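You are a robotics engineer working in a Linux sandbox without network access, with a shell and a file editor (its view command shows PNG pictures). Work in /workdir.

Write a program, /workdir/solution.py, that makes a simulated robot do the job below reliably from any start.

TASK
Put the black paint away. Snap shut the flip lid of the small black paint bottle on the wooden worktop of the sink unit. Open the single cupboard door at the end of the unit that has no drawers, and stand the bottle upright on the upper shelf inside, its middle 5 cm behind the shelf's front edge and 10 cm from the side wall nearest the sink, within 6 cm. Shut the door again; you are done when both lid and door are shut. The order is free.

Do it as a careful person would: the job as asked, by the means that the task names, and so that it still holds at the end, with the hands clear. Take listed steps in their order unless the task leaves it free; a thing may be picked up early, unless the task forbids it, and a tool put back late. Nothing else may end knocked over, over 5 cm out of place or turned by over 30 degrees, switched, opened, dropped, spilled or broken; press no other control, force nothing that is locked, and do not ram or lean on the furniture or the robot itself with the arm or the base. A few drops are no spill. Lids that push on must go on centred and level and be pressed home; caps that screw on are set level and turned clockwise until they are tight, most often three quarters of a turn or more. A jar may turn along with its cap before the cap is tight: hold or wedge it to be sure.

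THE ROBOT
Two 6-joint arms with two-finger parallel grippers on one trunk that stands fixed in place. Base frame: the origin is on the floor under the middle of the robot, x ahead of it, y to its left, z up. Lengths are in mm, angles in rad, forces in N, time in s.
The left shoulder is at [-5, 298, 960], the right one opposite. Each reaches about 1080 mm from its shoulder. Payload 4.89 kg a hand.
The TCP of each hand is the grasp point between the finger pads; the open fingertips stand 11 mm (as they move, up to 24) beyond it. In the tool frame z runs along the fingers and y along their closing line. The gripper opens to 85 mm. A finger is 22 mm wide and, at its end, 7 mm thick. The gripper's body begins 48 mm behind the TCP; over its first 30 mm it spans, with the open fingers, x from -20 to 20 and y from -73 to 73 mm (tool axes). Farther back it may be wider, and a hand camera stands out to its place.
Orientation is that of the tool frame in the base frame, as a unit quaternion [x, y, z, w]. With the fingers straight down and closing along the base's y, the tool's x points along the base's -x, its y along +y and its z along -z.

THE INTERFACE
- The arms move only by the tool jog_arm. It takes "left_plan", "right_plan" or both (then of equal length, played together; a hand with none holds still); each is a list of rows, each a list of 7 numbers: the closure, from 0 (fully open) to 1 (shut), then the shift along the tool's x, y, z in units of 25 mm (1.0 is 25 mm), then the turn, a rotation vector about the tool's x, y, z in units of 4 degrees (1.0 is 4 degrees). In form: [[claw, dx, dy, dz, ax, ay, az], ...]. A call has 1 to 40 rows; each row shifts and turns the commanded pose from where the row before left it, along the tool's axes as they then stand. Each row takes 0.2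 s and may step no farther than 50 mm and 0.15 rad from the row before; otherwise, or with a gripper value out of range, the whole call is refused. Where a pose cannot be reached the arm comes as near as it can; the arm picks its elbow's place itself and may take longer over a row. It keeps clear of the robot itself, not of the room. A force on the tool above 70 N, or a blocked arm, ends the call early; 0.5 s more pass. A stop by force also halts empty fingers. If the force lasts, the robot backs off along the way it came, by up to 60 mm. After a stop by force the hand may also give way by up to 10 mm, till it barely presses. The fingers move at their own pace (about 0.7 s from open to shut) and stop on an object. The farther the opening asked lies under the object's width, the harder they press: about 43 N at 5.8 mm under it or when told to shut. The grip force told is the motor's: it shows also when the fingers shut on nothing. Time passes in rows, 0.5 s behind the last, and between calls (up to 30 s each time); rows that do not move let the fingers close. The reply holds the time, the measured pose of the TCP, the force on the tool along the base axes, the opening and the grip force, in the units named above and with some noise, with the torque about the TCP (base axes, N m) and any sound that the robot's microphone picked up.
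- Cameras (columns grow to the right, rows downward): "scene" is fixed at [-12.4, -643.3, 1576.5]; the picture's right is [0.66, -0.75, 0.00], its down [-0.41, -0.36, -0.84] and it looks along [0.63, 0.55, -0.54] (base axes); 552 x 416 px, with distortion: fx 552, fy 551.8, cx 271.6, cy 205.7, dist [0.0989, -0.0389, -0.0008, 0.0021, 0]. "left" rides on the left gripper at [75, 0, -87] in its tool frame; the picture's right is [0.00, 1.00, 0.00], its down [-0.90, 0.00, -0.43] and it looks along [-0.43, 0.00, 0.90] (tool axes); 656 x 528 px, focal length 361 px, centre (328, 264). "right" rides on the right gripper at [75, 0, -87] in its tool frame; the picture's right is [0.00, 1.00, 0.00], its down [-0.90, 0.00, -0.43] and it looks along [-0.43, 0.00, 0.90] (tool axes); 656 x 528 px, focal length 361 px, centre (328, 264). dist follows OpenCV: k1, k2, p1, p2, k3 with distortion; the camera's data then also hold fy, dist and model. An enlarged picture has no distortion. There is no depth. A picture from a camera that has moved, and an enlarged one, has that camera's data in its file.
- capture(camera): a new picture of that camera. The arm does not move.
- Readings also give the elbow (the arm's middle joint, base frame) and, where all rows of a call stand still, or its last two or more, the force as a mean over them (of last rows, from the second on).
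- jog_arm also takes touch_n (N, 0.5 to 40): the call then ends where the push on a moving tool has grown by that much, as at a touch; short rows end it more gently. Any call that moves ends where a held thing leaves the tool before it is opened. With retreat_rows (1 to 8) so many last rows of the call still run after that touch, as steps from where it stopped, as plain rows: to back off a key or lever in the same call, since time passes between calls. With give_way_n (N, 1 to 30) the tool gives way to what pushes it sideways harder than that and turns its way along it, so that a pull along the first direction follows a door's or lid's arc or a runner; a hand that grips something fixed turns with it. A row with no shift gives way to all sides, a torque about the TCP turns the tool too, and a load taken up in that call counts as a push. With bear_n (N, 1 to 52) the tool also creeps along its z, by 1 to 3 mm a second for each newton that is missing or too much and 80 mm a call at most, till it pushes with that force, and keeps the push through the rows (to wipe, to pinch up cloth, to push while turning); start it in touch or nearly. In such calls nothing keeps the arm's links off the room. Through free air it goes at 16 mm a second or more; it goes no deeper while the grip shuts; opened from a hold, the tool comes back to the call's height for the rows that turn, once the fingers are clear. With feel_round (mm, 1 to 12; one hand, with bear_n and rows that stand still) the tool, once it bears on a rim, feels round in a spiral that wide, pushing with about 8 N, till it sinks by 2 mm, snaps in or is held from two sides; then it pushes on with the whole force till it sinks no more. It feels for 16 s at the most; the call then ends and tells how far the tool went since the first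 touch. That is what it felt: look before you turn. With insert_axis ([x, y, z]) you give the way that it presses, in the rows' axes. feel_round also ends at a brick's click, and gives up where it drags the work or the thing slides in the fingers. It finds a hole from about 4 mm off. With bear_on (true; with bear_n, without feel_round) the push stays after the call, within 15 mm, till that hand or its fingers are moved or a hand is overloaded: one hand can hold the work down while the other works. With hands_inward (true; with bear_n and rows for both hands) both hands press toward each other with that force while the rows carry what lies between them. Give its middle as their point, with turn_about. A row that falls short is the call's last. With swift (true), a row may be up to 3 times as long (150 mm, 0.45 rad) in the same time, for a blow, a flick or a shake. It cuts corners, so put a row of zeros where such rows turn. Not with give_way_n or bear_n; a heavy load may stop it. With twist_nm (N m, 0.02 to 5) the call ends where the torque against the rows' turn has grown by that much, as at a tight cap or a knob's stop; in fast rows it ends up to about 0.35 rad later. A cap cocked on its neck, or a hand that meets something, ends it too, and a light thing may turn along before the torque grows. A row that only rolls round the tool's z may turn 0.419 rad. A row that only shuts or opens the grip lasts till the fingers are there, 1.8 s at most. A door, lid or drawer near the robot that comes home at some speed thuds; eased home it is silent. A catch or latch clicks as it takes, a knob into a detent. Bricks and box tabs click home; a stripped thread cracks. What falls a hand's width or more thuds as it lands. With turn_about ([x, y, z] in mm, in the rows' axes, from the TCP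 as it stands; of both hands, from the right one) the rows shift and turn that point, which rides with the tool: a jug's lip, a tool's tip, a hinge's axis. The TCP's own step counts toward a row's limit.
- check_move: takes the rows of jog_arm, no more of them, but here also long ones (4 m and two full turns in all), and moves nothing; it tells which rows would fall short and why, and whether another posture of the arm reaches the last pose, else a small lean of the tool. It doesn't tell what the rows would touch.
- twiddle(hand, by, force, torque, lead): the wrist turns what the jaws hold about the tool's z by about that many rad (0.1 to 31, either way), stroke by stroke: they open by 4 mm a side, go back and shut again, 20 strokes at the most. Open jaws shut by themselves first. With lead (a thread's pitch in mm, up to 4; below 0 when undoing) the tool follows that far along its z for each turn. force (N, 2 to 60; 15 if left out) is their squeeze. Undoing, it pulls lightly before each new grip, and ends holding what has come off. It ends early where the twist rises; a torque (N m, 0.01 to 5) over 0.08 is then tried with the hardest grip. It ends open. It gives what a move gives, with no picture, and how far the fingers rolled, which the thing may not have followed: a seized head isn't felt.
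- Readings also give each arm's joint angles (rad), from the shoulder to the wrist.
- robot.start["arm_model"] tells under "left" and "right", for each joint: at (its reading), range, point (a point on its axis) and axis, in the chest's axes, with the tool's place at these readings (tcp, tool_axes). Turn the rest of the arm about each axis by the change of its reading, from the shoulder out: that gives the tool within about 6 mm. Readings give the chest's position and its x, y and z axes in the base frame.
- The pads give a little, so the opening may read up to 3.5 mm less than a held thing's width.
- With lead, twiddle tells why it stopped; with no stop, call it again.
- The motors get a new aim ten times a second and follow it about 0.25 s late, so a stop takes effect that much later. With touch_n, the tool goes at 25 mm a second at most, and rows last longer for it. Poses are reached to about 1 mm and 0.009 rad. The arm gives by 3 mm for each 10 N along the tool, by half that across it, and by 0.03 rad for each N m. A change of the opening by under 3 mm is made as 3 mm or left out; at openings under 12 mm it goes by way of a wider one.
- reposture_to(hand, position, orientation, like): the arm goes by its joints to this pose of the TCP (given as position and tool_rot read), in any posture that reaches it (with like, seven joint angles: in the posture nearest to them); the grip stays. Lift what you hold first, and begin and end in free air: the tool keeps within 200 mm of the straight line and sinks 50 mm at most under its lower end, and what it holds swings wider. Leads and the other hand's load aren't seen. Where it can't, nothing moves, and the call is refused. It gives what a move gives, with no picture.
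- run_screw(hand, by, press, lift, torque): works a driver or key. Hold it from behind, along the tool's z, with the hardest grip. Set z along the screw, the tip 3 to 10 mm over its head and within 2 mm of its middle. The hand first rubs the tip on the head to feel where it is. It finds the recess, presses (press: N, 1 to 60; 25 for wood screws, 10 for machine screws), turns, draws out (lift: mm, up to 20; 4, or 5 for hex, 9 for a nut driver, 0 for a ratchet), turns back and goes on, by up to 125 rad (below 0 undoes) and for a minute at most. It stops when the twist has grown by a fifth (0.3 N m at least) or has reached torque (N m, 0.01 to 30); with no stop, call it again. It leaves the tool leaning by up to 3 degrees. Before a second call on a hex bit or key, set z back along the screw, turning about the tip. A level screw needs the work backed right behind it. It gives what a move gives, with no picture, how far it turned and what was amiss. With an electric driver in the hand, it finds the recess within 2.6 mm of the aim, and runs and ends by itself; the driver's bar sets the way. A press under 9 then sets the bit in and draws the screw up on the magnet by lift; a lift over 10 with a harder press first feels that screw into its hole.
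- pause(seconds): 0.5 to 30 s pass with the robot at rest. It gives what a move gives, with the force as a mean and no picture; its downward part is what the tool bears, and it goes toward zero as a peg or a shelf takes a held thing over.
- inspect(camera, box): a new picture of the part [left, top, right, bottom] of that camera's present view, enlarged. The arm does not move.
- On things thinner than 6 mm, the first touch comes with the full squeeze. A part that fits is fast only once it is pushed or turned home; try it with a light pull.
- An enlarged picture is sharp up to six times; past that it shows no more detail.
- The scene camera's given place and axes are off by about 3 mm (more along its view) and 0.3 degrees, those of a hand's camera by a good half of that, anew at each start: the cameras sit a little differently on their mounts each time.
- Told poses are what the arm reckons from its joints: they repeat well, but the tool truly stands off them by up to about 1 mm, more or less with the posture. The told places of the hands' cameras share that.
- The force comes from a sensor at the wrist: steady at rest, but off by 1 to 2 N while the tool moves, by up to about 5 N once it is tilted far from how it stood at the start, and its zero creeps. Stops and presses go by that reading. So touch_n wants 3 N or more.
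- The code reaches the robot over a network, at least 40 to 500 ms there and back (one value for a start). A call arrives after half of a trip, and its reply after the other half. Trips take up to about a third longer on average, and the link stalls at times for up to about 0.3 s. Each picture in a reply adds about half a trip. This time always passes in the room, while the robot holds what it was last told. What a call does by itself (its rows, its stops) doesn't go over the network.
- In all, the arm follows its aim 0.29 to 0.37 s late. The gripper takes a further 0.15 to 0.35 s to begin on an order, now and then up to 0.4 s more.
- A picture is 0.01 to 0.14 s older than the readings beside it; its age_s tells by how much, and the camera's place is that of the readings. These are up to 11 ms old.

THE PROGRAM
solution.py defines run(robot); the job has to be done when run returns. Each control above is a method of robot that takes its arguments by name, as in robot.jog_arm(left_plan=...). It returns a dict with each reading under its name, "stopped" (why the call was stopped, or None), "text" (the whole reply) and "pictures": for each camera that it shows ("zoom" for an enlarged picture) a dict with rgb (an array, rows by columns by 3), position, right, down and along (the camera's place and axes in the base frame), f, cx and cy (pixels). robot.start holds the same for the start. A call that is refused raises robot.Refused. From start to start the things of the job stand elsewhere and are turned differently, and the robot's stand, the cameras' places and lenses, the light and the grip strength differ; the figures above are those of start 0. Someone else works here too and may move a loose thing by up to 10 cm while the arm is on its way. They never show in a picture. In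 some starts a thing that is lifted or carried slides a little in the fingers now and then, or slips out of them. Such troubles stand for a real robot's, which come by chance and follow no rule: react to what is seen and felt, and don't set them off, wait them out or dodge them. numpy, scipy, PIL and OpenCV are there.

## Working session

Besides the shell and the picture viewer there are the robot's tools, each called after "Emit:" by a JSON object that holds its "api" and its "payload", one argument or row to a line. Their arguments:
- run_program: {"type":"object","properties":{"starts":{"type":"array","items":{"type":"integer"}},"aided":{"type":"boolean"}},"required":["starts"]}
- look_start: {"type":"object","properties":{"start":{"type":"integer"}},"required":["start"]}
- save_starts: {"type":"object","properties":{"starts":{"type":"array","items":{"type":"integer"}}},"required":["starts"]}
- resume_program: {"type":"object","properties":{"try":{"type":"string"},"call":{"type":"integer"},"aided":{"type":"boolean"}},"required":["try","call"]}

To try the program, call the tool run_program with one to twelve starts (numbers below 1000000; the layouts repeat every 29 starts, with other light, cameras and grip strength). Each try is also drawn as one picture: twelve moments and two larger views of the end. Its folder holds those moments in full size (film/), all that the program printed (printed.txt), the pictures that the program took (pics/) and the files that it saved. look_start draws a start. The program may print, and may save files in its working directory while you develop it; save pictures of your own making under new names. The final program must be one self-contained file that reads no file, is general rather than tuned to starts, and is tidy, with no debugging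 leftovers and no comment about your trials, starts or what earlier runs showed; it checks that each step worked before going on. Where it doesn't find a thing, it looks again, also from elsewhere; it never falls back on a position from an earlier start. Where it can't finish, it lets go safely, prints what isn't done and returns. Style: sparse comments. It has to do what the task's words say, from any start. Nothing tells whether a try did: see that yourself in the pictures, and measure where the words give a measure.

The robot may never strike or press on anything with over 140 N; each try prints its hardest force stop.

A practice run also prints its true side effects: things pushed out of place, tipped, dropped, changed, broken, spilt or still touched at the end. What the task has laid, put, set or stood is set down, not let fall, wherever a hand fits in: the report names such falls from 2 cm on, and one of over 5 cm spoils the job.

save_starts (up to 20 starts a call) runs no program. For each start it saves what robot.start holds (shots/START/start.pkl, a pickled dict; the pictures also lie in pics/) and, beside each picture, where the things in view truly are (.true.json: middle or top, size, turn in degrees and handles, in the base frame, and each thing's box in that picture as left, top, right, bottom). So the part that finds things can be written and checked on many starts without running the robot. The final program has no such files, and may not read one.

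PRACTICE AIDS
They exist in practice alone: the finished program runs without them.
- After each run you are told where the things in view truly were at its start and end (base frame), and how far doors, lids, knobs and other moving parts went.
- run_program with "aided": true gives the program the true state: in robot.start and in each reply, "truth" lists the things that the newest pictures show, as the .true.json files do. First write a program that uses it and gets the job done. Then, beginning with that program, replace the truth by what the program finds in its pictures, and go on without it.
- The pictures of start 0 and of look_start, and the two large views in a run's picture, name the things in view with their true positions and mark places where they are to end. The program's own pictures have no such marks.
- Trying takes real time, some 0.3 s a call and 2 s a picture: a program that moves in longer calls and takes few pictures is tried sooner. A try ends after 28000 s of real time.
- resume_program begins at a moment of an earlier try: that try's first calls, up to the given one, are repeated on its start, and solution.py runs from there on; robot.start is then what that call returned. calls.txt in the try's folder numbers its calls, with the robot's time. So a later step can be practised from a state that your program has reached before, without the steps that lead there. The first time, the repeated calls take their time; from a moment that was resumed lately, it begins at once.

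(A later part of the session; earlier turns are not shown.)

View /workdir/pics/m_scene0.png

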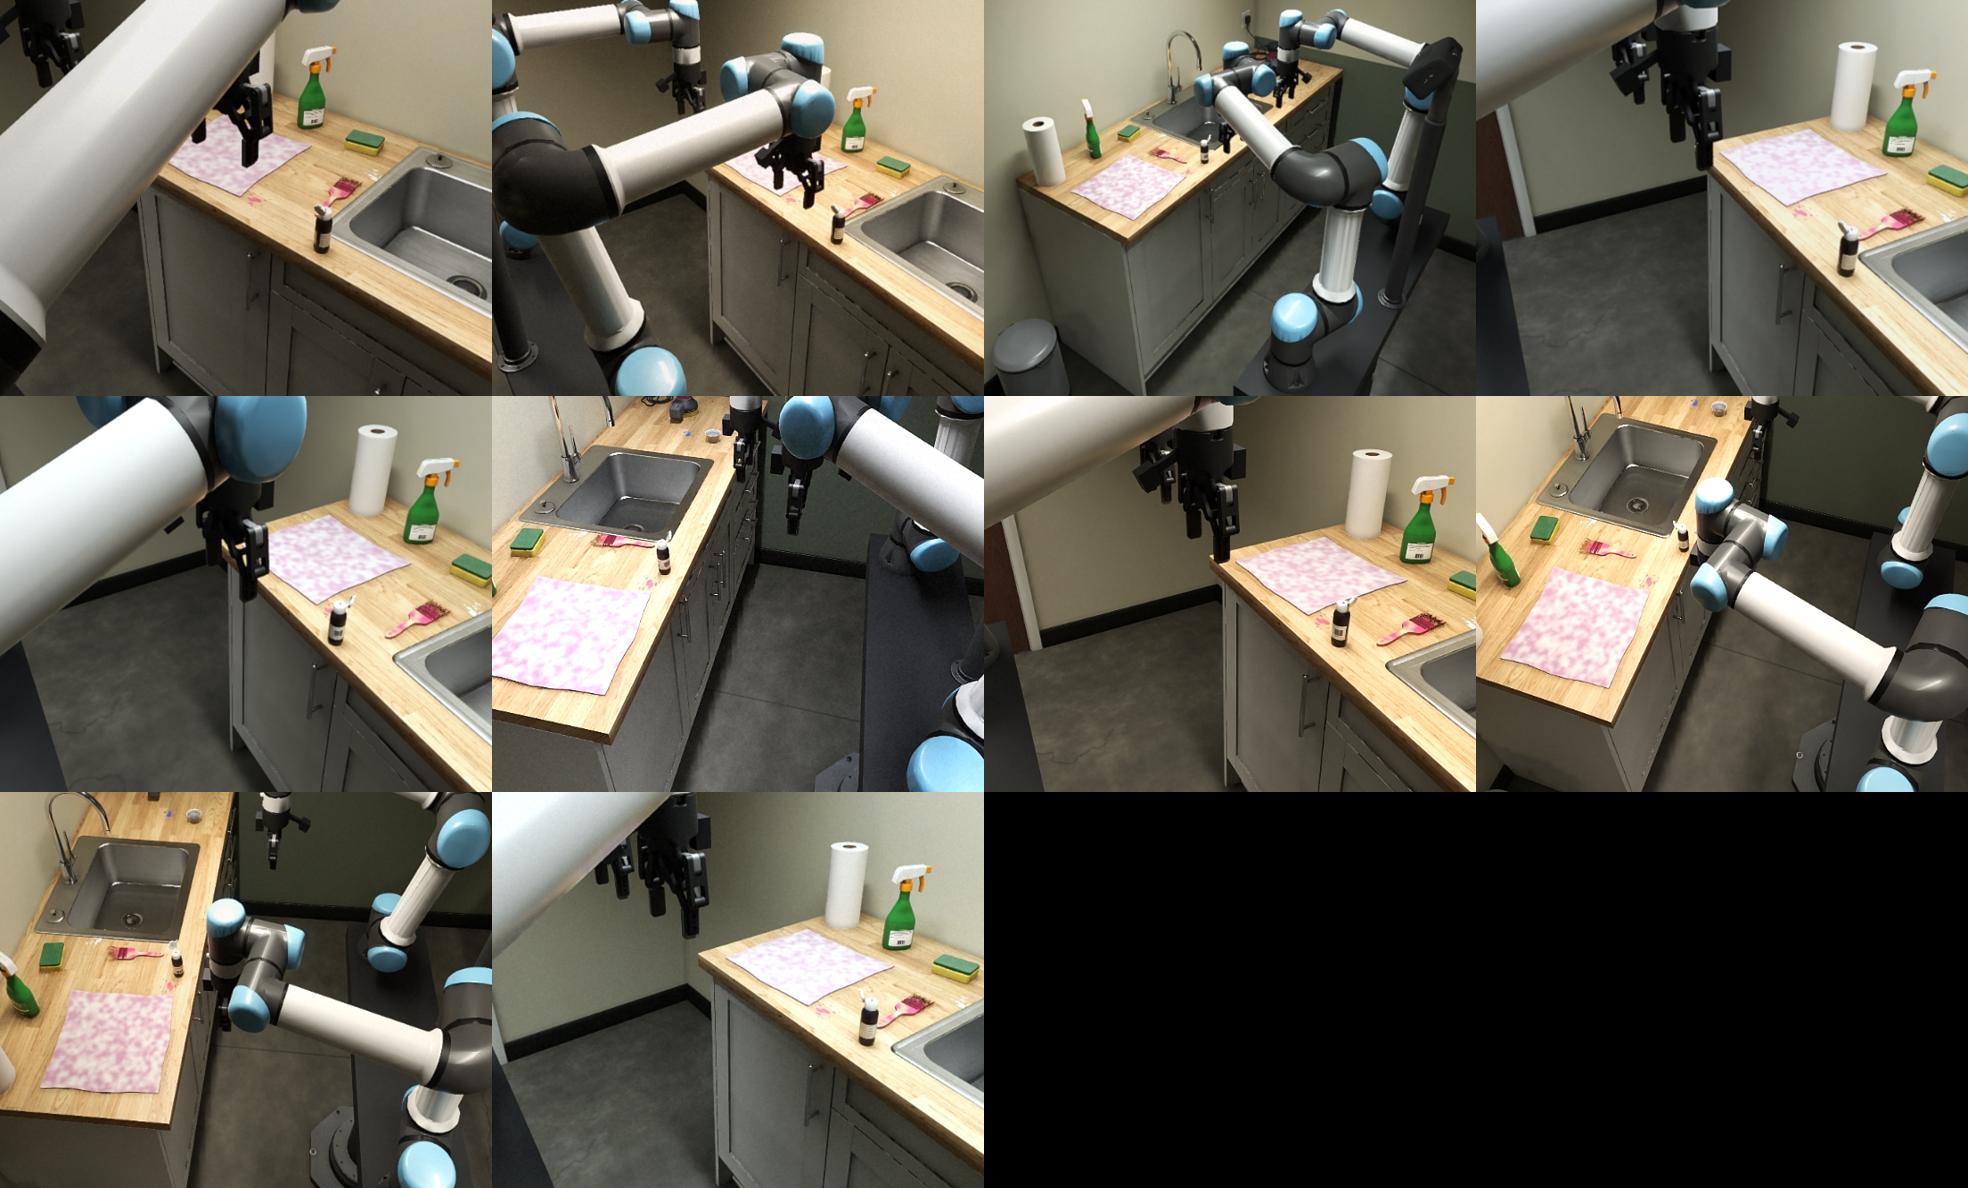

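View /workdir/pics/m_scene1.png

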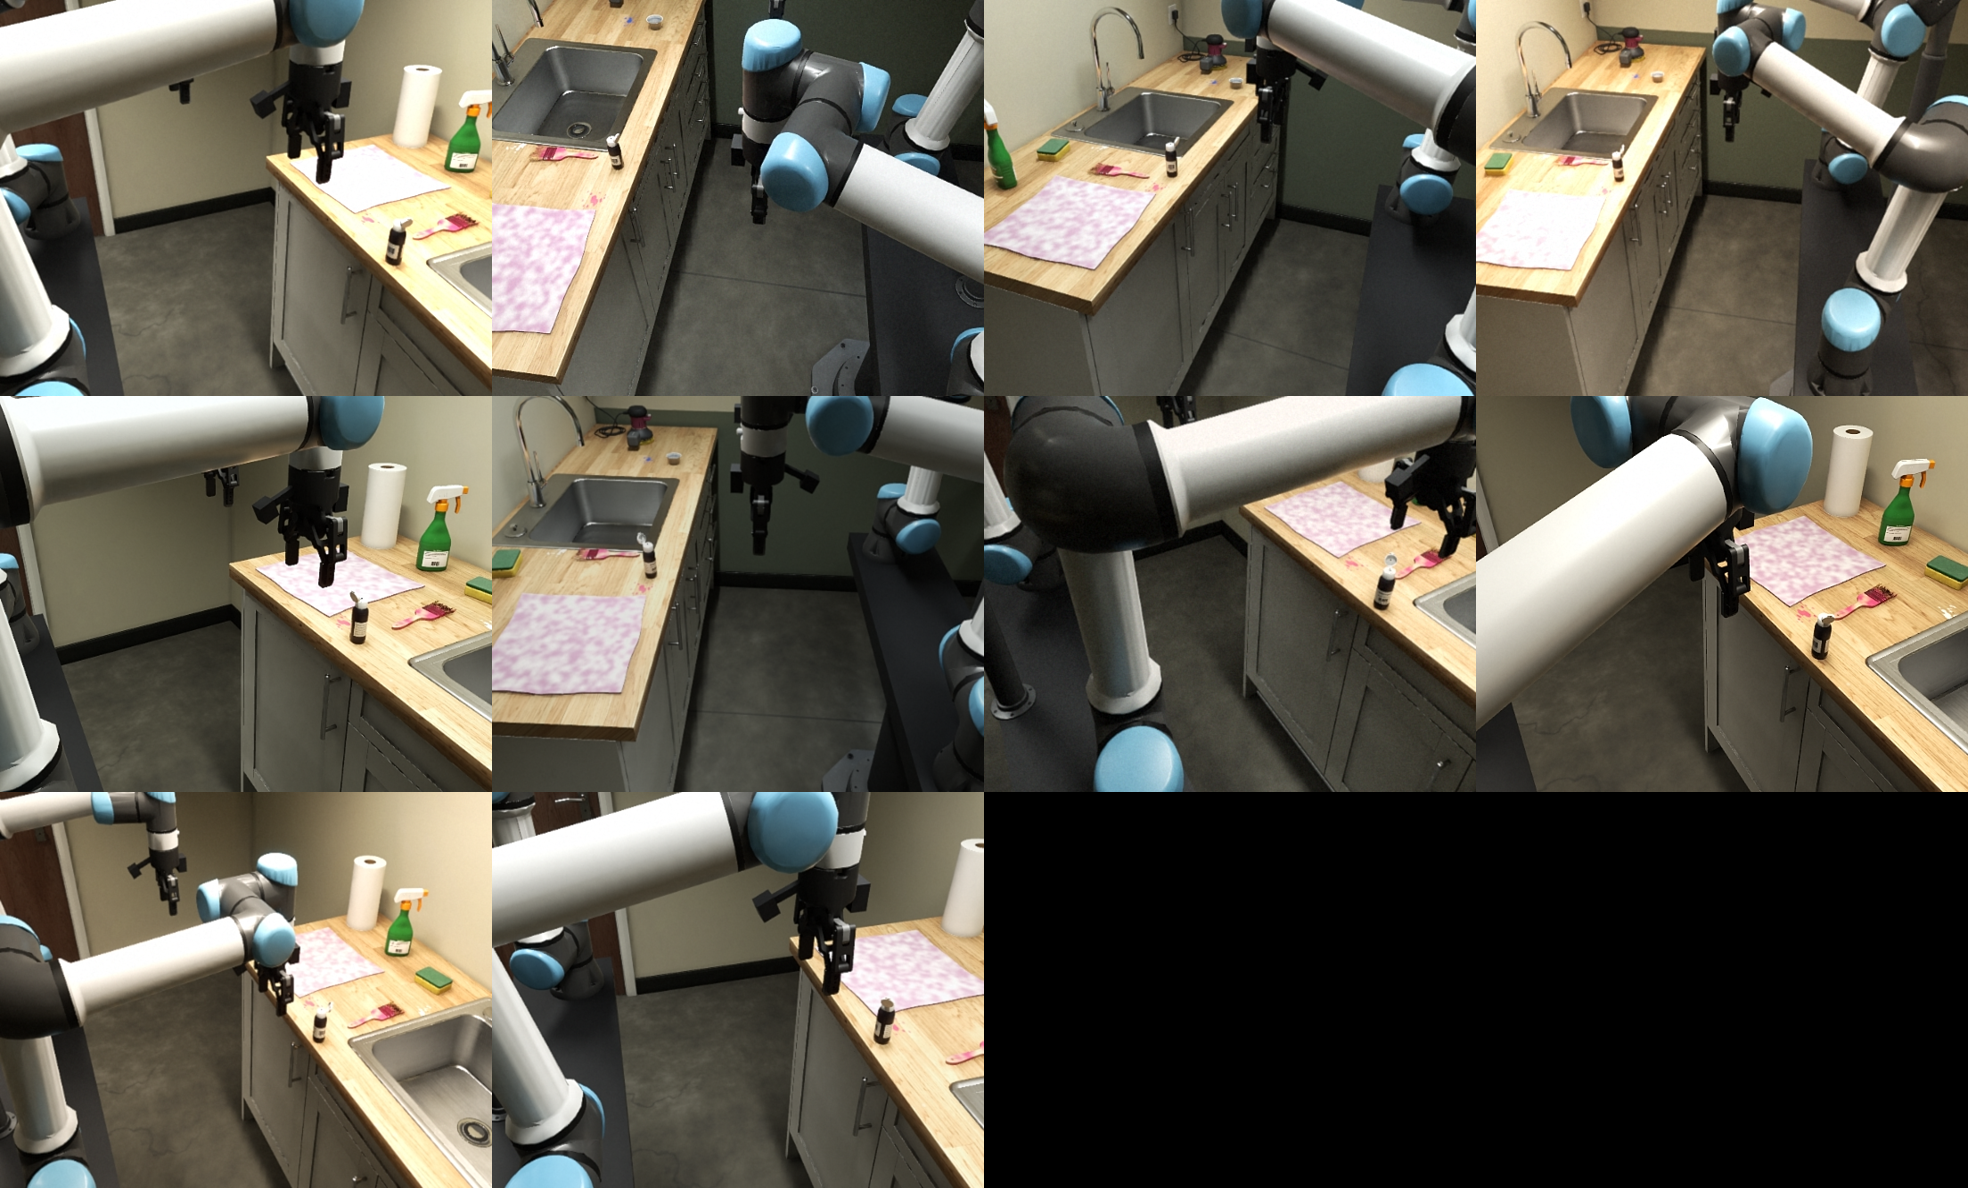

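View /workdir/pics/m_right1.png

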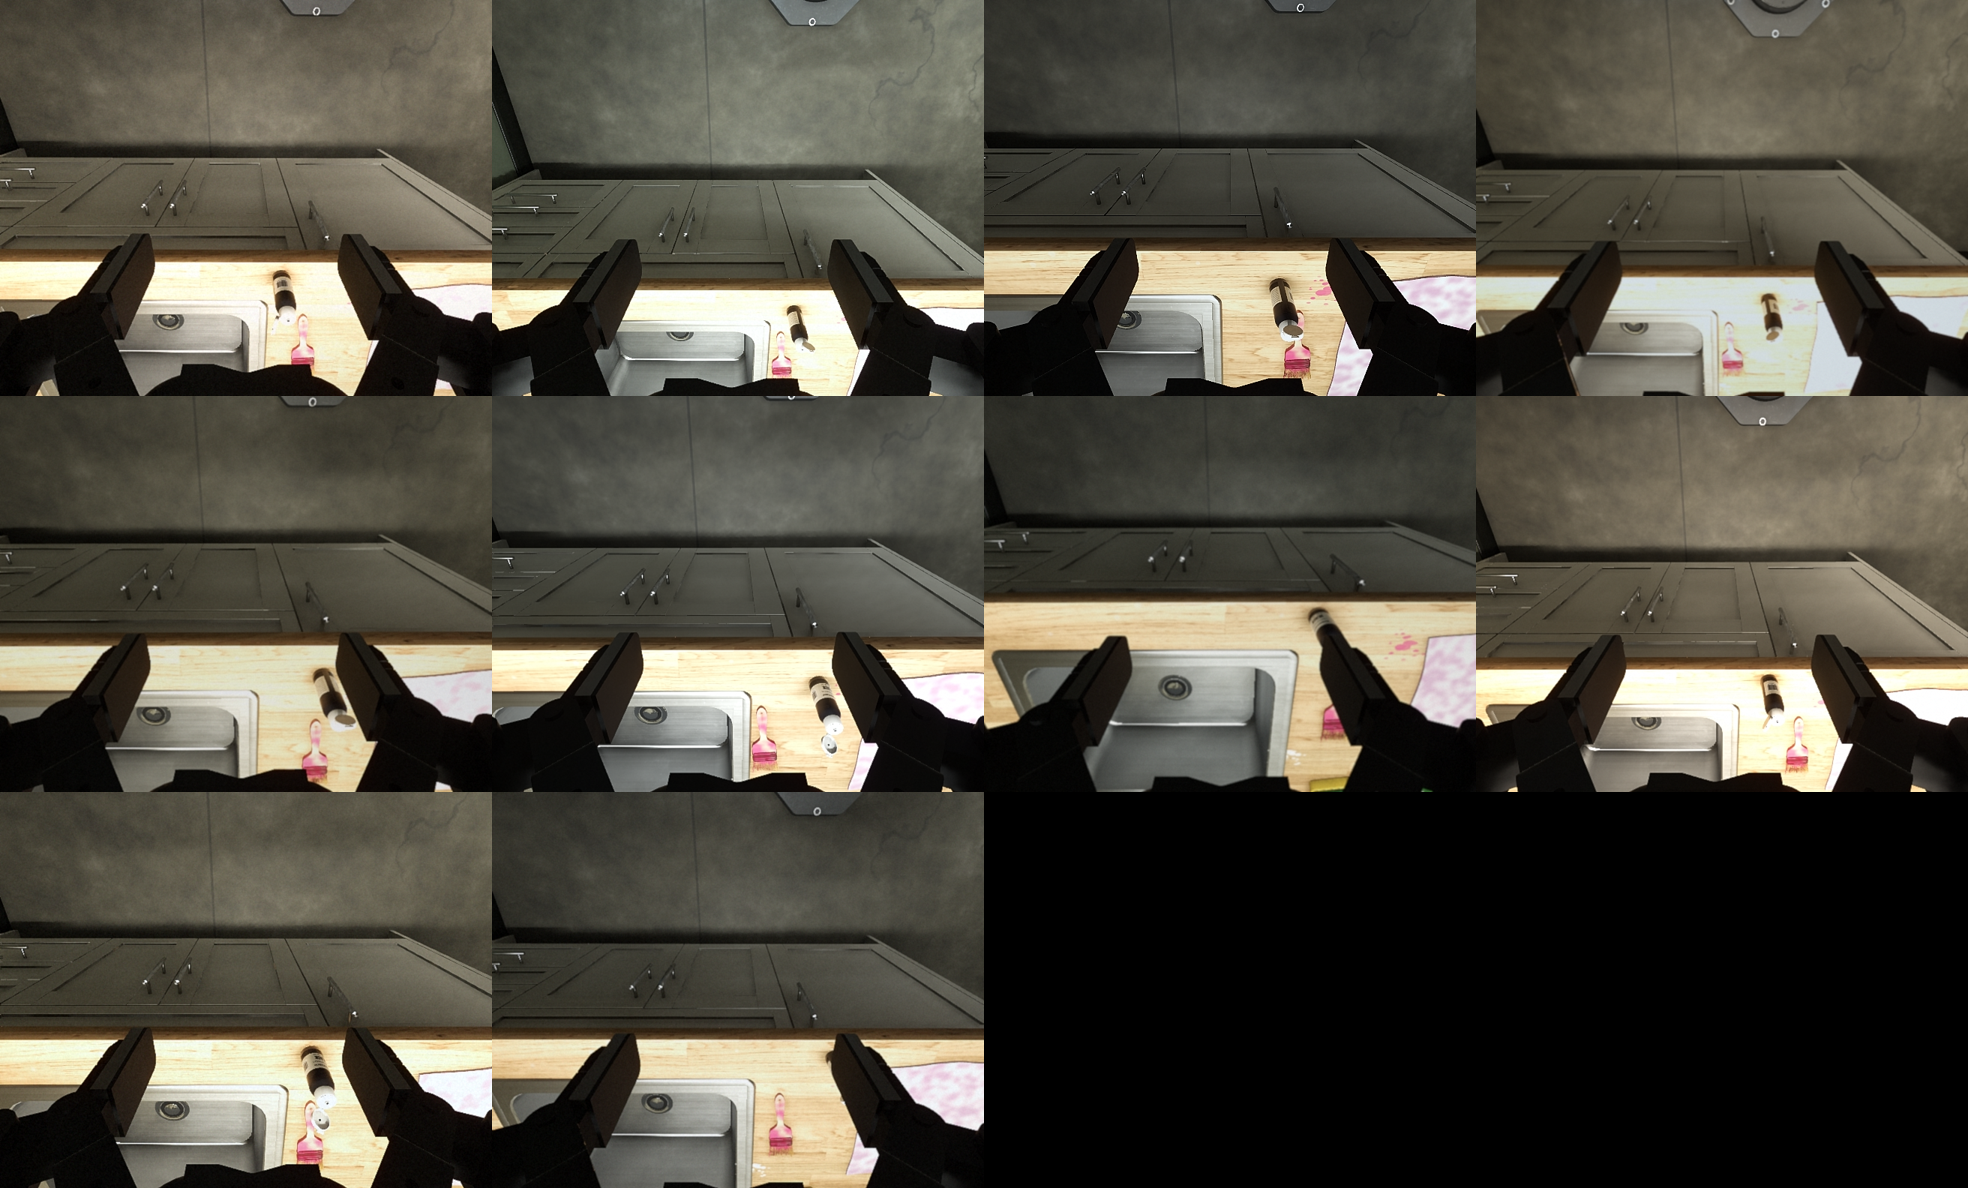

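```bash
cd /workdir; cat > kin.py <<'E'
import numpy as np, pickle
from scipy.spatial.transform import Rotation as Rot
J=[0,1,3,4,5,6]
class Arm:
    def __init__(s,m,chest=(0,0,960)):
        s.at=np.array(m['at'])[J]; s.rng=np.array(m['range'])[J]
        s.pt=np.array(m['point'])[J]+chest; s.ax=np.array(m['axis'])[J]
        s.ax/=np.linalg.norm(s.ax,axis=1)[:,None]
        s.tcp=np.array(m['tcp'])+chest; s.R=np.array(m['tool_axes']).T
    def fk(s,q):
        R=np.eye(3); t=np.zeros(3); P=[];A=[]
        for i in range(6):
            P.append(R@s.pt[i]+t); A.append(R@s.ax[i])
            r=Rot.from_rotvec(s.ax[i]*(q[i]-s.at[i])).as_matrix()
            t=R@(s.pt[i]-r@s.pt[i])+t; R=R@r
        return R@s.tcp+t,R@s.R,np.array(P),np.array(A)
    def ik(s,p,R,q,n=60):
        q=np.array(q,float)
        for _ in range(n):
            pp,RR,P,A=s.fk(q)
            e=np.r_[(p-pp)/300,Rot.from_matrix(R@RR.T).as_rotvec()]
            if np.linalg.norm(e)<1e-4: return q,True
            Jm=np.vstack([np.cross(A,pp-P).T/300,A.T])
            d=Jm.T@np.linalg.solve(Jm@Jm.T+1e-3*np.eye(6),e)
            d*=min(1,0.4/np.abs(d).max())
            q=np.clip(q+d,s.rng[:,0],s.rng[:,1])
        return q,False
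    def all(s,p,R,n=60):
        rs=np.random.RandomState(0); out=[]
        for _ in range(n):
            q,ok=s.ik(p,R,rs.uniform(s.rng[:,0],s.rng[:,1]))
            if ok and not any(np.abs(q-o).max()<0.05 for o in out): out.append(q)
        return out
def load(s=0):
    st=pickle.load(open(f'shots/{s}/start.pkl','rb'))
    return {h:Arm(st['arm_model'][h]) for h in('left','right')}
def ori(yaw,pitch,roll=0):
    # fingers point along heading yaw, pitch below level; roll 0 = camera on top
    y,p=np.radians([yaw,pitch]); z=np.array([np.cos(y)*np.cos(p),np.sin(y)*np.cos(p),-np.sin(p)])
    x=np.array([np.cos(y)*np.sin(p),np.sin(y)*np.sin(p),np.cos(p)])
    return np.column_stack([x,np.cross(z,x),z])@Rot.from_rotvec([0,0,np.radians(roll)]).as_matrix()
if __name__=='__main__':
    np.set_printoptions(precision=2,suppress=True,linewidth=150)
    A=load()
    for h in A:
        print(h,A[h].fk(np.zeros(6))[:3])
    for h,p,R in [('right',(720,-223,955),ori(0,20)),('right',(720,-223,955),ori(0,20,180)),('right',(800,26,650),ori(20,20)),('left',(680,-56,746),ori(0,0)),('left',(680,-56,746),ori(-20,30)),('left',(300,320,746),ori(-75,30))]:
        print(h,p)
        for q in A[h].all(np.array(p),R): print('  ',q,A[h].fk(q)[2][2:5].round().tolist())
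E
python3 kin.py
```

```text
left (array([ 160.05,   43.93, 1777.02]), array([[-1., -0.,  0.],
       [-0., -0., -1.],
       [ 0., -1.,  0.]]), array([[  60.  ,  420.  ,  960.  ],
       [  59.99,  281.98,  960.  ],
       [  59.98,  413.03, 1385.04],
       [  60.  ,  413.03, 1777.03],
       [  60.  ,  286.02, 1777.03],
       [ 160.06,  186.03, 1777.03]]))
right (array([ 160.02,  -44.03, 1776.9 ]), array([[-1.,  0., -0.],
       [-0., -0.,  1.],
       [ 0.,  1.,  0.]]), array([[  60.  , -420.  ,  960.  ],
       [  59.94, -282.03,  960.  ],
       [  60.05, -412.98, 1384.96],
       [  60.06, -413.04, 1776.92],
       [  60.08, -285.99, 1776.92],
       [ 160.1 , -186.03, 1776.89]]))
right (720, -223, 955)
   [ 0.14  0.4   1.76  0.24 -1.7   0.05] [[223.0, -390.0, 1351.0], [545.0, -344.0, 1132.0], [527.0, -218.0, 1132.0]]
right (720, -223, 955)
   [0.14 0.65 2.06 3.92 1.7  0.05] [[312.0, -377.0, 1299.0], [476.0, -354.0, 944.0], [458.0, -228.0, 944.0]]
right (800, 26, 650)
   [ 0.4   1.2   1.19  0.47 -1.62  0.02] [[422.0, -259.0, 1114.0], [667.0, -155.0, 827.0], [618.0, -38.0, 827.0]]
left (680, -56, 746)
   [ 0.68  1.06  1.48  0.97 -2.25 -0.  ] [[344.0, 182.0, 1169.0], [518.0, 43.0, 846.0], [438.0, -56.0, 846.0]]
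left (680, -56, 746)
   [ 0.53  0.91  1.42  0.22 -1.73  0.09] [[345.0, 244.0, 1222.0], [591.0, 100.0, 953.0], [527.0, -10.0, 953.0]]
   [ 0.53  1.11  1.67  3.82  1.73 -3.05] [[385.0, 221.0, 1148.0], [504.0, 151.0, 781.0], [439.0, 41.0, 781.0]]
left (300, 320, 746)
   [-1.19  1.12  2.44 -0.52 -1.02 -2.78] [[210.0, 773.0, 1144.0], [150.0, 624.0, 786.0], [268.0, 577.0, 786.0]]
```

```bash
cd /workdir; cat > lib0.py <<'E'
import numpy as np
from scipy.spatial.transform import Rotation as Rot
np.set_printoptions(precision=2,suppress=True,linewidth=170)
def ori(yaw,pitch,roll=0):
    y,p=np.radians([yaw,pitch]); z=np.array([np.cos(y)*np.cos(p),np.sin(y)*np.cos(p),-np.sin(p)])
    x=np.array([np.cos(y)*np.sin(p),np.sin(y)*np.sin(p),np.cos(p)])
    return np.column_stack([x,np.cross(z,x),z])@Rot.from_rotvec([0,0,np.radians(roll)]).as_matrix()
def rz(a): return Rot.from_rotvec([0,0,np.radians(a)]).as_matrix()
class B:
    def __init__(s,robot):
        s.r=robot; s.last=robot.start; s.grip={'left':0.,'right':0.}
    def pose(s,h):
        return np.array(s.last[h+'_position'],float),Rot.from_quat(s.last[h+'_tool_rot']).as_matrix()
    def rows(s,h,wps,step=40,turn=0.12):
        p,R=s.pose(h); out=[]
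        for P,Q in wps:
            P=np.array(P,float); w=Rot.from_matrix(R.T@Q).as_rotvec()
            n=max(1,int(np.ceil(max(np.linalg.norm(P-p)/step,np.linalg.norm(w)/turn))))
            d=(P-p)/n
            for i in range(n):
                out.append([s.grip[h]]+list(map(float,R.T@d/25))+list(map(float,np.degrees(w/n)/4)))
                R=R@Rot.from_rotvec(w/n).as_matrix()
            p=P
        return out
    def note(s,r,h,tag=''):
        s.last=r
        print(tag,h,'t',r['clock'],'p',r[h+'_position'],'F',r[h+'_contact_force'],'T',r[h+'_ft_torque'],'w',r[h+'_gripper_width'],r[h+'_gripper_force'],'q',r[h+'_joint angles'],'stop',r['stopped'],list(r.get('pictures',{})), [l for l in r['text'].split('\n') if not l.startswith(('left_','right_','chest','clock'))])
        return r
    def move(s,h,wps,step=40,turn=0.12,tag='',**k):
        rows=s.rows(h,wps,step,turn)
        for i in range(0,len(rows),40):
            r=s.note(s.r.jog_arm(**{h+'_plan':rows[i:i+40]},**k),h,tag)
            if r['stopped']: break
        p,R=s.pose(h); print('    err',p-np.array(wps[-1][0]),np.degrees(Rot.from_matrix(R@wps[-1][1].T).as_rotvec()))
        return r
    def claw(s,h,c,n=1):
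        s.grip[h]=c
        return s.note(s.r.jog_arm(**{h+'_plan':[[c,0,0,0,0,0,0]]*n}),h,'claw')
    def repo(s,h,p,R,like=None):
        k={} if like is None else {'like':[like[0],like[1],0]+list(like[2:])}
        return s.note(s.r.reposture_to(hand=h,position=list(map(float,p)),orientation=list(map(float,Rot.from_matrix(R).as_quat())),**k),h,'repo')
def truth(r):
    return {t['name']:t for t in (r['truth']['things'] if isinstance(r['truth'],dict) else r['truth'])}
E
cat > exp.py <<'E'
def run(robot):
    b=B(robot); T=truth(robot.start); print(T)
    bot=np.array(T['black paint bottle']['centre']); d=T['wash-up unit cupboard door']; H=np.array(d['handles'][0]); P=np.array(d['pivot'])
    b.repo('right',(500,-250,1100),ori(0,25),[0.1,0,1.8,0,-1.6,0])
    robot.capture(camera='right')
    b.move('right',[(bot+[-120,0,20],ori(0,0))])
    robot.capture(camera='right'); robot.capture(camera='scene')
    b.move('right',[(bot+[-50,0,0],ori(0,0))])
    robot.capture(camera='right')
    b.move('right',[(bot+[-200,-200,150],ori(0,20))])
    R=ori(0,50,180)
    b.move('left',[((520,0,1000),R),(H+[-120,0,60],R)])
    robot.capture(camera='left'); robot.capture(camera='scene')
    b.claw('left',0.5)
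    b.move('left',[(H+[-40,0,30],R),(H,R)],step=15,touch_n=10)
    robot.capture(camera='left'); robot.capture(camera='scene')
    b.claw('left',1)
    def arc(a): return P+rz(-a)@(H-P),rz(-a)@R
    print(robot.check_move(left_plan=b.rows('left',[arc(a) for a in range(3,91,3)],50,.15))['text'])
    b.move('left',[arc(a) for a in np.arange(.5,3.1,.5)])
    b.move('left',[arc(a) for a in range(4,21,2)])
    b.move('left',[arc(a) for a in range(22,51,2)])
    robot.capture(camera='scene')
    b.move('right',[((500,-200,900),ori(30,25)),((560,-120,780),ori(35,20))])
    robot.capture(camera='right')
    b.move('right',[((600,-70,650),ori(30,20))])
    robot.capture(camera='right'); robot.capture(camera='scene')
E
cat lib0.py exp.py > solution.py
```

```text
(no output)
```

Emit:
{"api": "run_program", "payload": {
  "starts": [0],
  "aided": true
}}

```text
start 0: the program ran to its end; ended at 49 s after 26 calls; force stops 0; side effects: unit u1 door1 is still touched; picture: runs/002_start0/film.png
truly, at the start (base frame, mm): black paint flip lid middle [698.0, -223.0, 1016.0], turned to 110.0 degrees (shut 0.0, open 165.0); wash-up unit cupboard door middle [727.0, 158.0, 510.0], turned to 0.0 degrees (shut 0.0, open 94.0); black paint bottle middle [720.0, -223.0, 956.0], turned 90.0 degrees; black paint bottle's cap middle [720.0, -223.0, 999.0], turned 90.0 degrees
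truly, at the end (base frame, mm): black paint flip lid middle [698.0, -223.0, 1016.0], turned to 110.0 degrees (shut 0.0, open 165.0); wash-up unit cupboard door middle [543.0, 229.0, 510.0], turned to 46.3 degrees (shut 0.0, open 94.0); black paint bottle middle [720.0, -223.0, 956.0], turned 90.0 degrees; wash-up unit cupboard top shelf top [1015.0, 159.0, 520.0], turned -90.0 degrees; lid middle [837.0, 137.0, 692.0], turned -94.0 degrees; left wash-up unit sink cupboard door middle [727.0, -273.0, 438.0], turned to 0.0 degrees (shut 0.0, open 94.0); paint spray can middle [837.0, 137.0, 609.0], turned -94.0 degrees; black paint bottle's cap middle [720.0, -223.0, 999.0], turned 90.0 degrees; used two-inch brush middle [897.0, -143.0, 915.0], turned 5.0 degrees
truly, parts that move: black paint flip lid turns from 0 (shut) to 165 (open) degrees: 110 at the start, 110 to 110 on the way, 110 at the end; wash-up unit cupboard door turns from 0 (shut) to 94 (open) degrees: 0 at the start, 0 to 46.3 on the way, 46.3 at the end; left wash-up unit sink cupboard door turns from 0 (shut) to 94 (open) degrees: 0 at the start, 0 to 0 on the way, 0 at the end
ol's z of: [3.491, -2.443]"]
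    err [0.4 0.4 0.4] [-0.03  0.01 -0.25]
claw left t 21.1 p [560.5, -55.5, 806.2] F [0.6, 2.6, 0.2] T [-0.26, 0.07, -0.19] w 42.4 0.1 q [0.712, 0.738, 0.0, 1.866, 3.171, 2.002, 0.581] stop None [] ["left joints allow a turn about the tool's z of: [3.491, -2.443]"]
 left t 27.7 p [680.3, -55.9, 745.4] F [0.4, 3.1, 0.5] T [-0.32, 0.09, -0.23] w 42.4 0.0 q [0.595, 0.972, 0.0, 1.578, 3.156, 1.943, 0.483] stop None [] ["left joints allow a turn about the tool's z of: [3.491, -2.443]"]
    err [ 0.3  0.1 -0.6] [0.03 0.01 0.25]
claw left t 31.0 p [680.1, -56.2, 745.6] F [0.3, 1.8, 0.2] T [-0.11, -0.03, -0.11] w 11.6 43.2 q [0.595, 0.972, 0.0, 1.578, 3.156, 1.943, 0.483] stop None [] ["left joints allow a turn about the tool's z of: [3.491, -2.443]"]
left hand would fall short: row 16, 17, 18, 19, 20, 21, 22, 23, 24, 25, 26, 27, 28, 29, 30 (row 16: the arm would meet the robot's body; short by 17.0 mm and 0.035 rad; another posture of the arm reaches the last pose)
 left t 33.9 p [658.5, -53.9, 745.7] F [10.1, -1.6, 0.1] T [-0.24, -0.27, -0.19] w 11.6 43.0 q [0.602, 0.949, 0.0, 1.653, 3.231, 1.918, 0.44] stop None [] ["left joints allow a turn about the tool's z of: [3.491, -2.618]"]
    err [ 2.73 -0.52 -0.3 ] [-0.08 -0.39  0.17]
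 left t 36.8 p [520.8, -14.1, 745.9] F [0.4, 1.9, -3.4] T [-0.16, -0.18, -0.16] w 11.6 42.3 q [0.604, 0.817, 0.0, 2.1, 3.597, 1.73, 0.194] stop None [] ["left joints allow a turn about the tool's z of: [3.142, -2.793]"]
    err [-2.79  0.92 -0.1 ] [-0.09  0.09 -0.27]
 left t 40.8 p [356.5, 113.7, 746.9] F [0.5, 2.4, -3.7] T [-0.23, -0.15, -0.15] w 11.6 42.4 q [0.281, 0.909, 0.0, 2.712, 4.25, 1.243, -0.417] stop None [] ["left hand out of reach, approached as far as the arm can: row 14 (row 14: the arm would meet the robot's body; short by 14.0 mm and 0.035 rad)", "left joints allow a turn about the tool's z of: [2.618, -3.316]"]
    err [ 18.37 -25.16   0.9 ] [ 0.01 -0.07  3.77]
 right t 44.9 p [560.5, -119.2, 780.0] F [-1.2, -0.6, -1.1] T [0.02, -0.12, -0.09] w 85.1 0.1 q [0.113, 0.56, 0.0, 2.206, 0.801, -1.107, -0.182] stop None [] ["right joints allow a turn about the tool's z of: [3.142, -2.793]"]
    err [0.5 0.8 0. ] [-0.    0.15 -0.15]
 right t 47.4 p [600.0, -70.6, 650.1] F [-0.5, -0.8, -1.9] T [0.08, -0.18, 0.0] w 85.1 0.1 q [0.274, 0.944, 0.0, 1.979, 0.997, -1.335, -0.087] stop None [] ["right joints allow a turn about the tool's z of: [3.142, -2.967]"]
    err [ 0.  -0.6  0.1] [-0.01 -0.02  0.13]
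```

```bash
cd /workdir; cat runs/002_start0/printed.txt | cut -c1-330 | head -14; ls runs/002_start0 runs/002_start0/pics; cat runs/002_start0/calls.txt | cut -c1-150 | head -8
```

```text
{'black paint flip lid': {'name': 'black paint flip lid', 'centre': [698.0, -223.0, 1016.0], 'handles': [[694.0, -223.0, 1030.0]], 'moves': 'turns', 'axis': [0.0, -1.0, 0.0], 'pivot': [706.0, -223.0, 1004.0], 'now': 110.0, 'shut_open': [0.0, 165.0]}, 'wash-up unit cupboard door': {'name': 'wash-up unit cupboard door', 'centre': 
repo right t 4.8 p [499.7, -250.3, 1100.2] F [-0.6, -0.8, -1.3] T [-0.01, -0.11, 0.06] w 85.1 0.1 q [0.15, -0.232, 0.0, 2.011, -0.232, -1.705, 0.061] stop None [] []
 right t 7.6 p [599.8, -222.5, 975.6] F [-0.6, -1.6, -2.2] T [-0.11, -0.22, 0.13] w 85.1 0.0 q [0.206, 0.192, 0.0, 2.255, 0.874, -1.782, 0.007] stop None [] ["right joints allow a turn about the tool's z of: [2.967, -2.967]"]
    err [-0.2  0.5 -0.4] [ 0.41  0.16 -0.41]
 right t 10.5 p [670.5, -222.9, 956.5] F [-0.7, -1.2, -2.4] T [-0.1, -0.23, 0.1] w 85.1 0.0 q [0.162, 0.354, 0.0, 2.103, 0.892, -1.731, 0.0] stop None [] ["right joints allow a turn about the tool's z of: [2.967, -2.967]"]
    err [0.5 0.1 0.5] [ 0.   -0.32  0.16]
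 right t 13.9 p [520.3, -422.5, 1107.2] F [-0.5, -0.8, -1.8] T [-0.04, -0.17, 0.04] w 85.1 0.0 q [-0.625, -0.368, 0.0, 2.131, -0.23, -0.988, -0.251] stop None [] ["right joints allow a turn about the tool's z of: [3.316, -2.793]"]
    err [0.3 0.5 1.2] [-0.36  0.11  0.31]
 left t 17.8 p [560.4, -55.6, 806.4] F [0.4, 2.6, -0.2] T [-0.28, 0.02, -0.19] w 85.1 0.1 q [0.712, 0.738, 0.0, 1.864, 3.171, 2.004, 0.581] stop None [] ["left joints allow a turn about the tool's z of: [3.491, -2.443]"]
    err [0.4 0.4 0.4] [-0.03  0.01 -0.25]
claw left t 21.1 p [560.5, -55.5, 806.2] F [0.6, 2.6, 0.2] T [-0.26, 0.07, -0.19] w 42.4 0.1 q [0.712, 0.738, 0.0, 1.866, 3.171, 2.002, 0.581] stop None [] ["left joints allow a turn about the tool's z of: [3.491, -2.443]"]
 left t 27.7 p [680.3, -55.9, 745.4] F [0.4, 3.1, 0.5] T [-0.32, 0.09, -0.23] w 42.4 0.0 q [0.595, 0.972, 0.0, 1.578, 3.156, 1.943, 0.483] stop None [] ["left joints allow a turn about the tool's z of: [3.491, -2.443]"]
    err [ 0.3  0.1 -0.6] [0.03 0.01 0.25]
claw left t 31.0 p [680.1, -56.2, 745.6] F [0.3, 1.8, 0.2] T [-0.11, -0.03, -0.11] w 11.6 43.2 q [0.595, 0.972, 0.0, 1.578, 3.156, 1.943, 0.483] stop None [] ["left joints allow a turn about the tool's z of: [3.491, -2.443]"]
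runs/002_start0:
calls.txt
film
film.png
pics
printed.txt
solution.py

runs/002_start0/pics:
000_left.json
000_left.png
000_right.json
000_right.png
000_scene.json
000_scene.png
002_right.json
002_right.png
005_right.json
005_right.png
006_scene.json
006_scene.png
008_right.json
008_right.png
012_left.json
012_left.png
013_scene.json
013_scene.png
017_left.json
017_left.png
018_scene.json
018_scene.png
026_scene.json
026_scene.png
028_right.json
028_right.png
031_right.json
031_right.png
032_scene.json
032_scene.png
1 4.8 s reposture_to
2 5.3 s capture
3 7.6 s jog_arm
4 8.1 s capture
5 8.8 s capture
6 10.5 s jog_arm
7 11.0 s capture
8 13.9 s jog_arm
```

View /workdir/runs/002_start0/film.png

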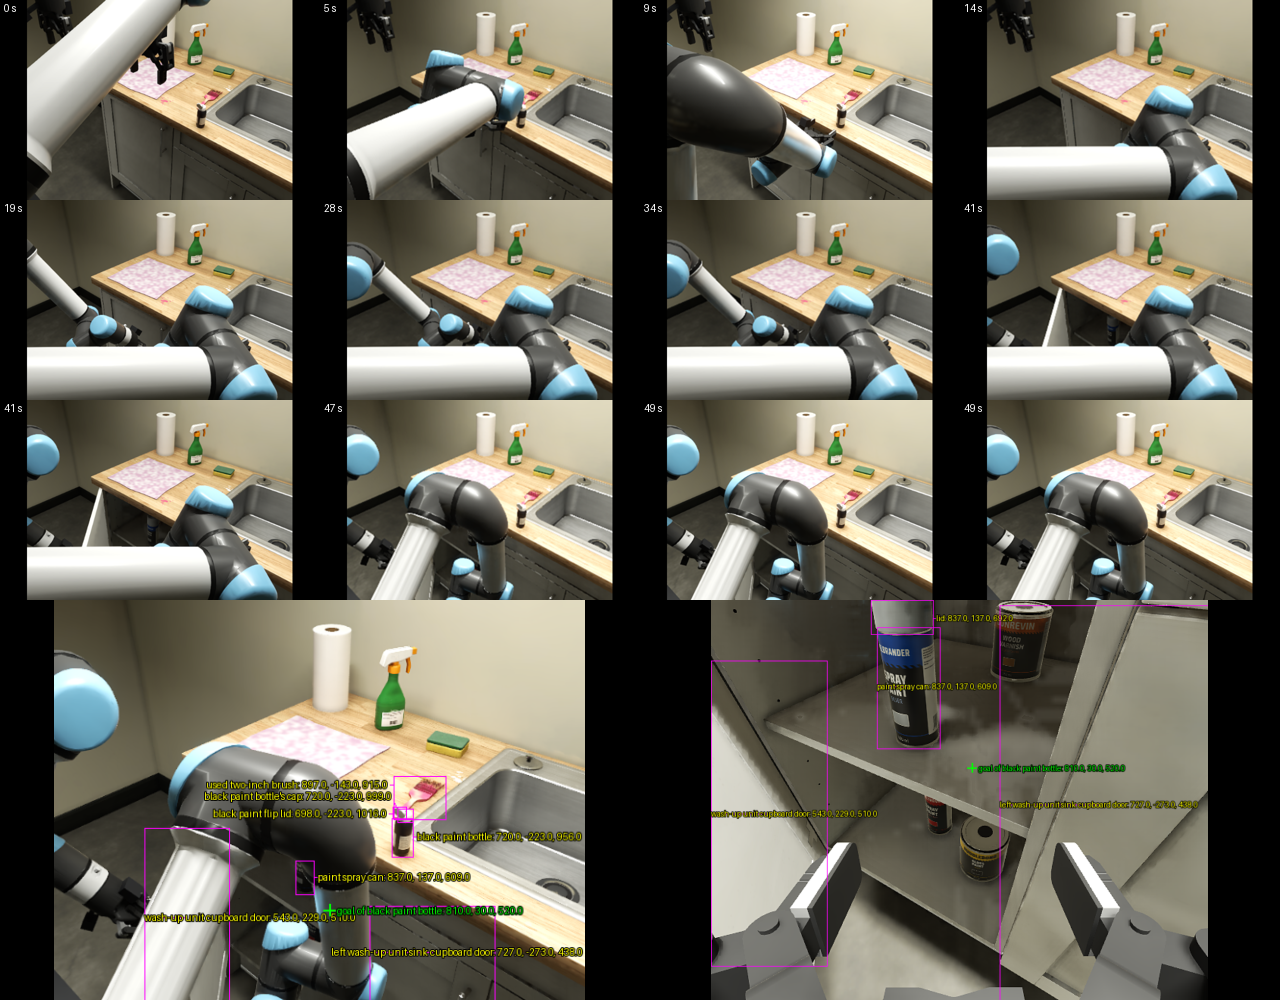

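```bash
cd /workdir; cat > mont.py <<'E'
import sys
from PIL import Image, ImageDraw
out=sys.argv[1]; cols=int(sys.argv[2]); w=int(sys.argv[3]); fs=sys.argv[4:]
h=int(w*0.805)
W=Image.new('RGB',(cols*w,((len(fs)+cols-1)//cols)*h))
for i,f in enumerate(fs):
    im=Image.open(f).convert('RGB'); s=min(w/im.width,h/im.height); im=im.resize((int(im.width*s),int(im.height*s)),Image.LANCZOS)
    ImageDraw.Draw(im).text((3,3),f.replace('runs/','').replace('pics/',''),fill=(255,255,0))
    W.paste(im,((i%cols)*w,(i//cols)*h))
W.save(out)
E
d=runs/002_start0/pics; python3 mont.py pics/a.png 3 656 $d/002_right.png $d/005_right.png $d/008_right.png $d/012_left.png $d/017_left.png $d/028_right.png
```

```text
(no output)
```

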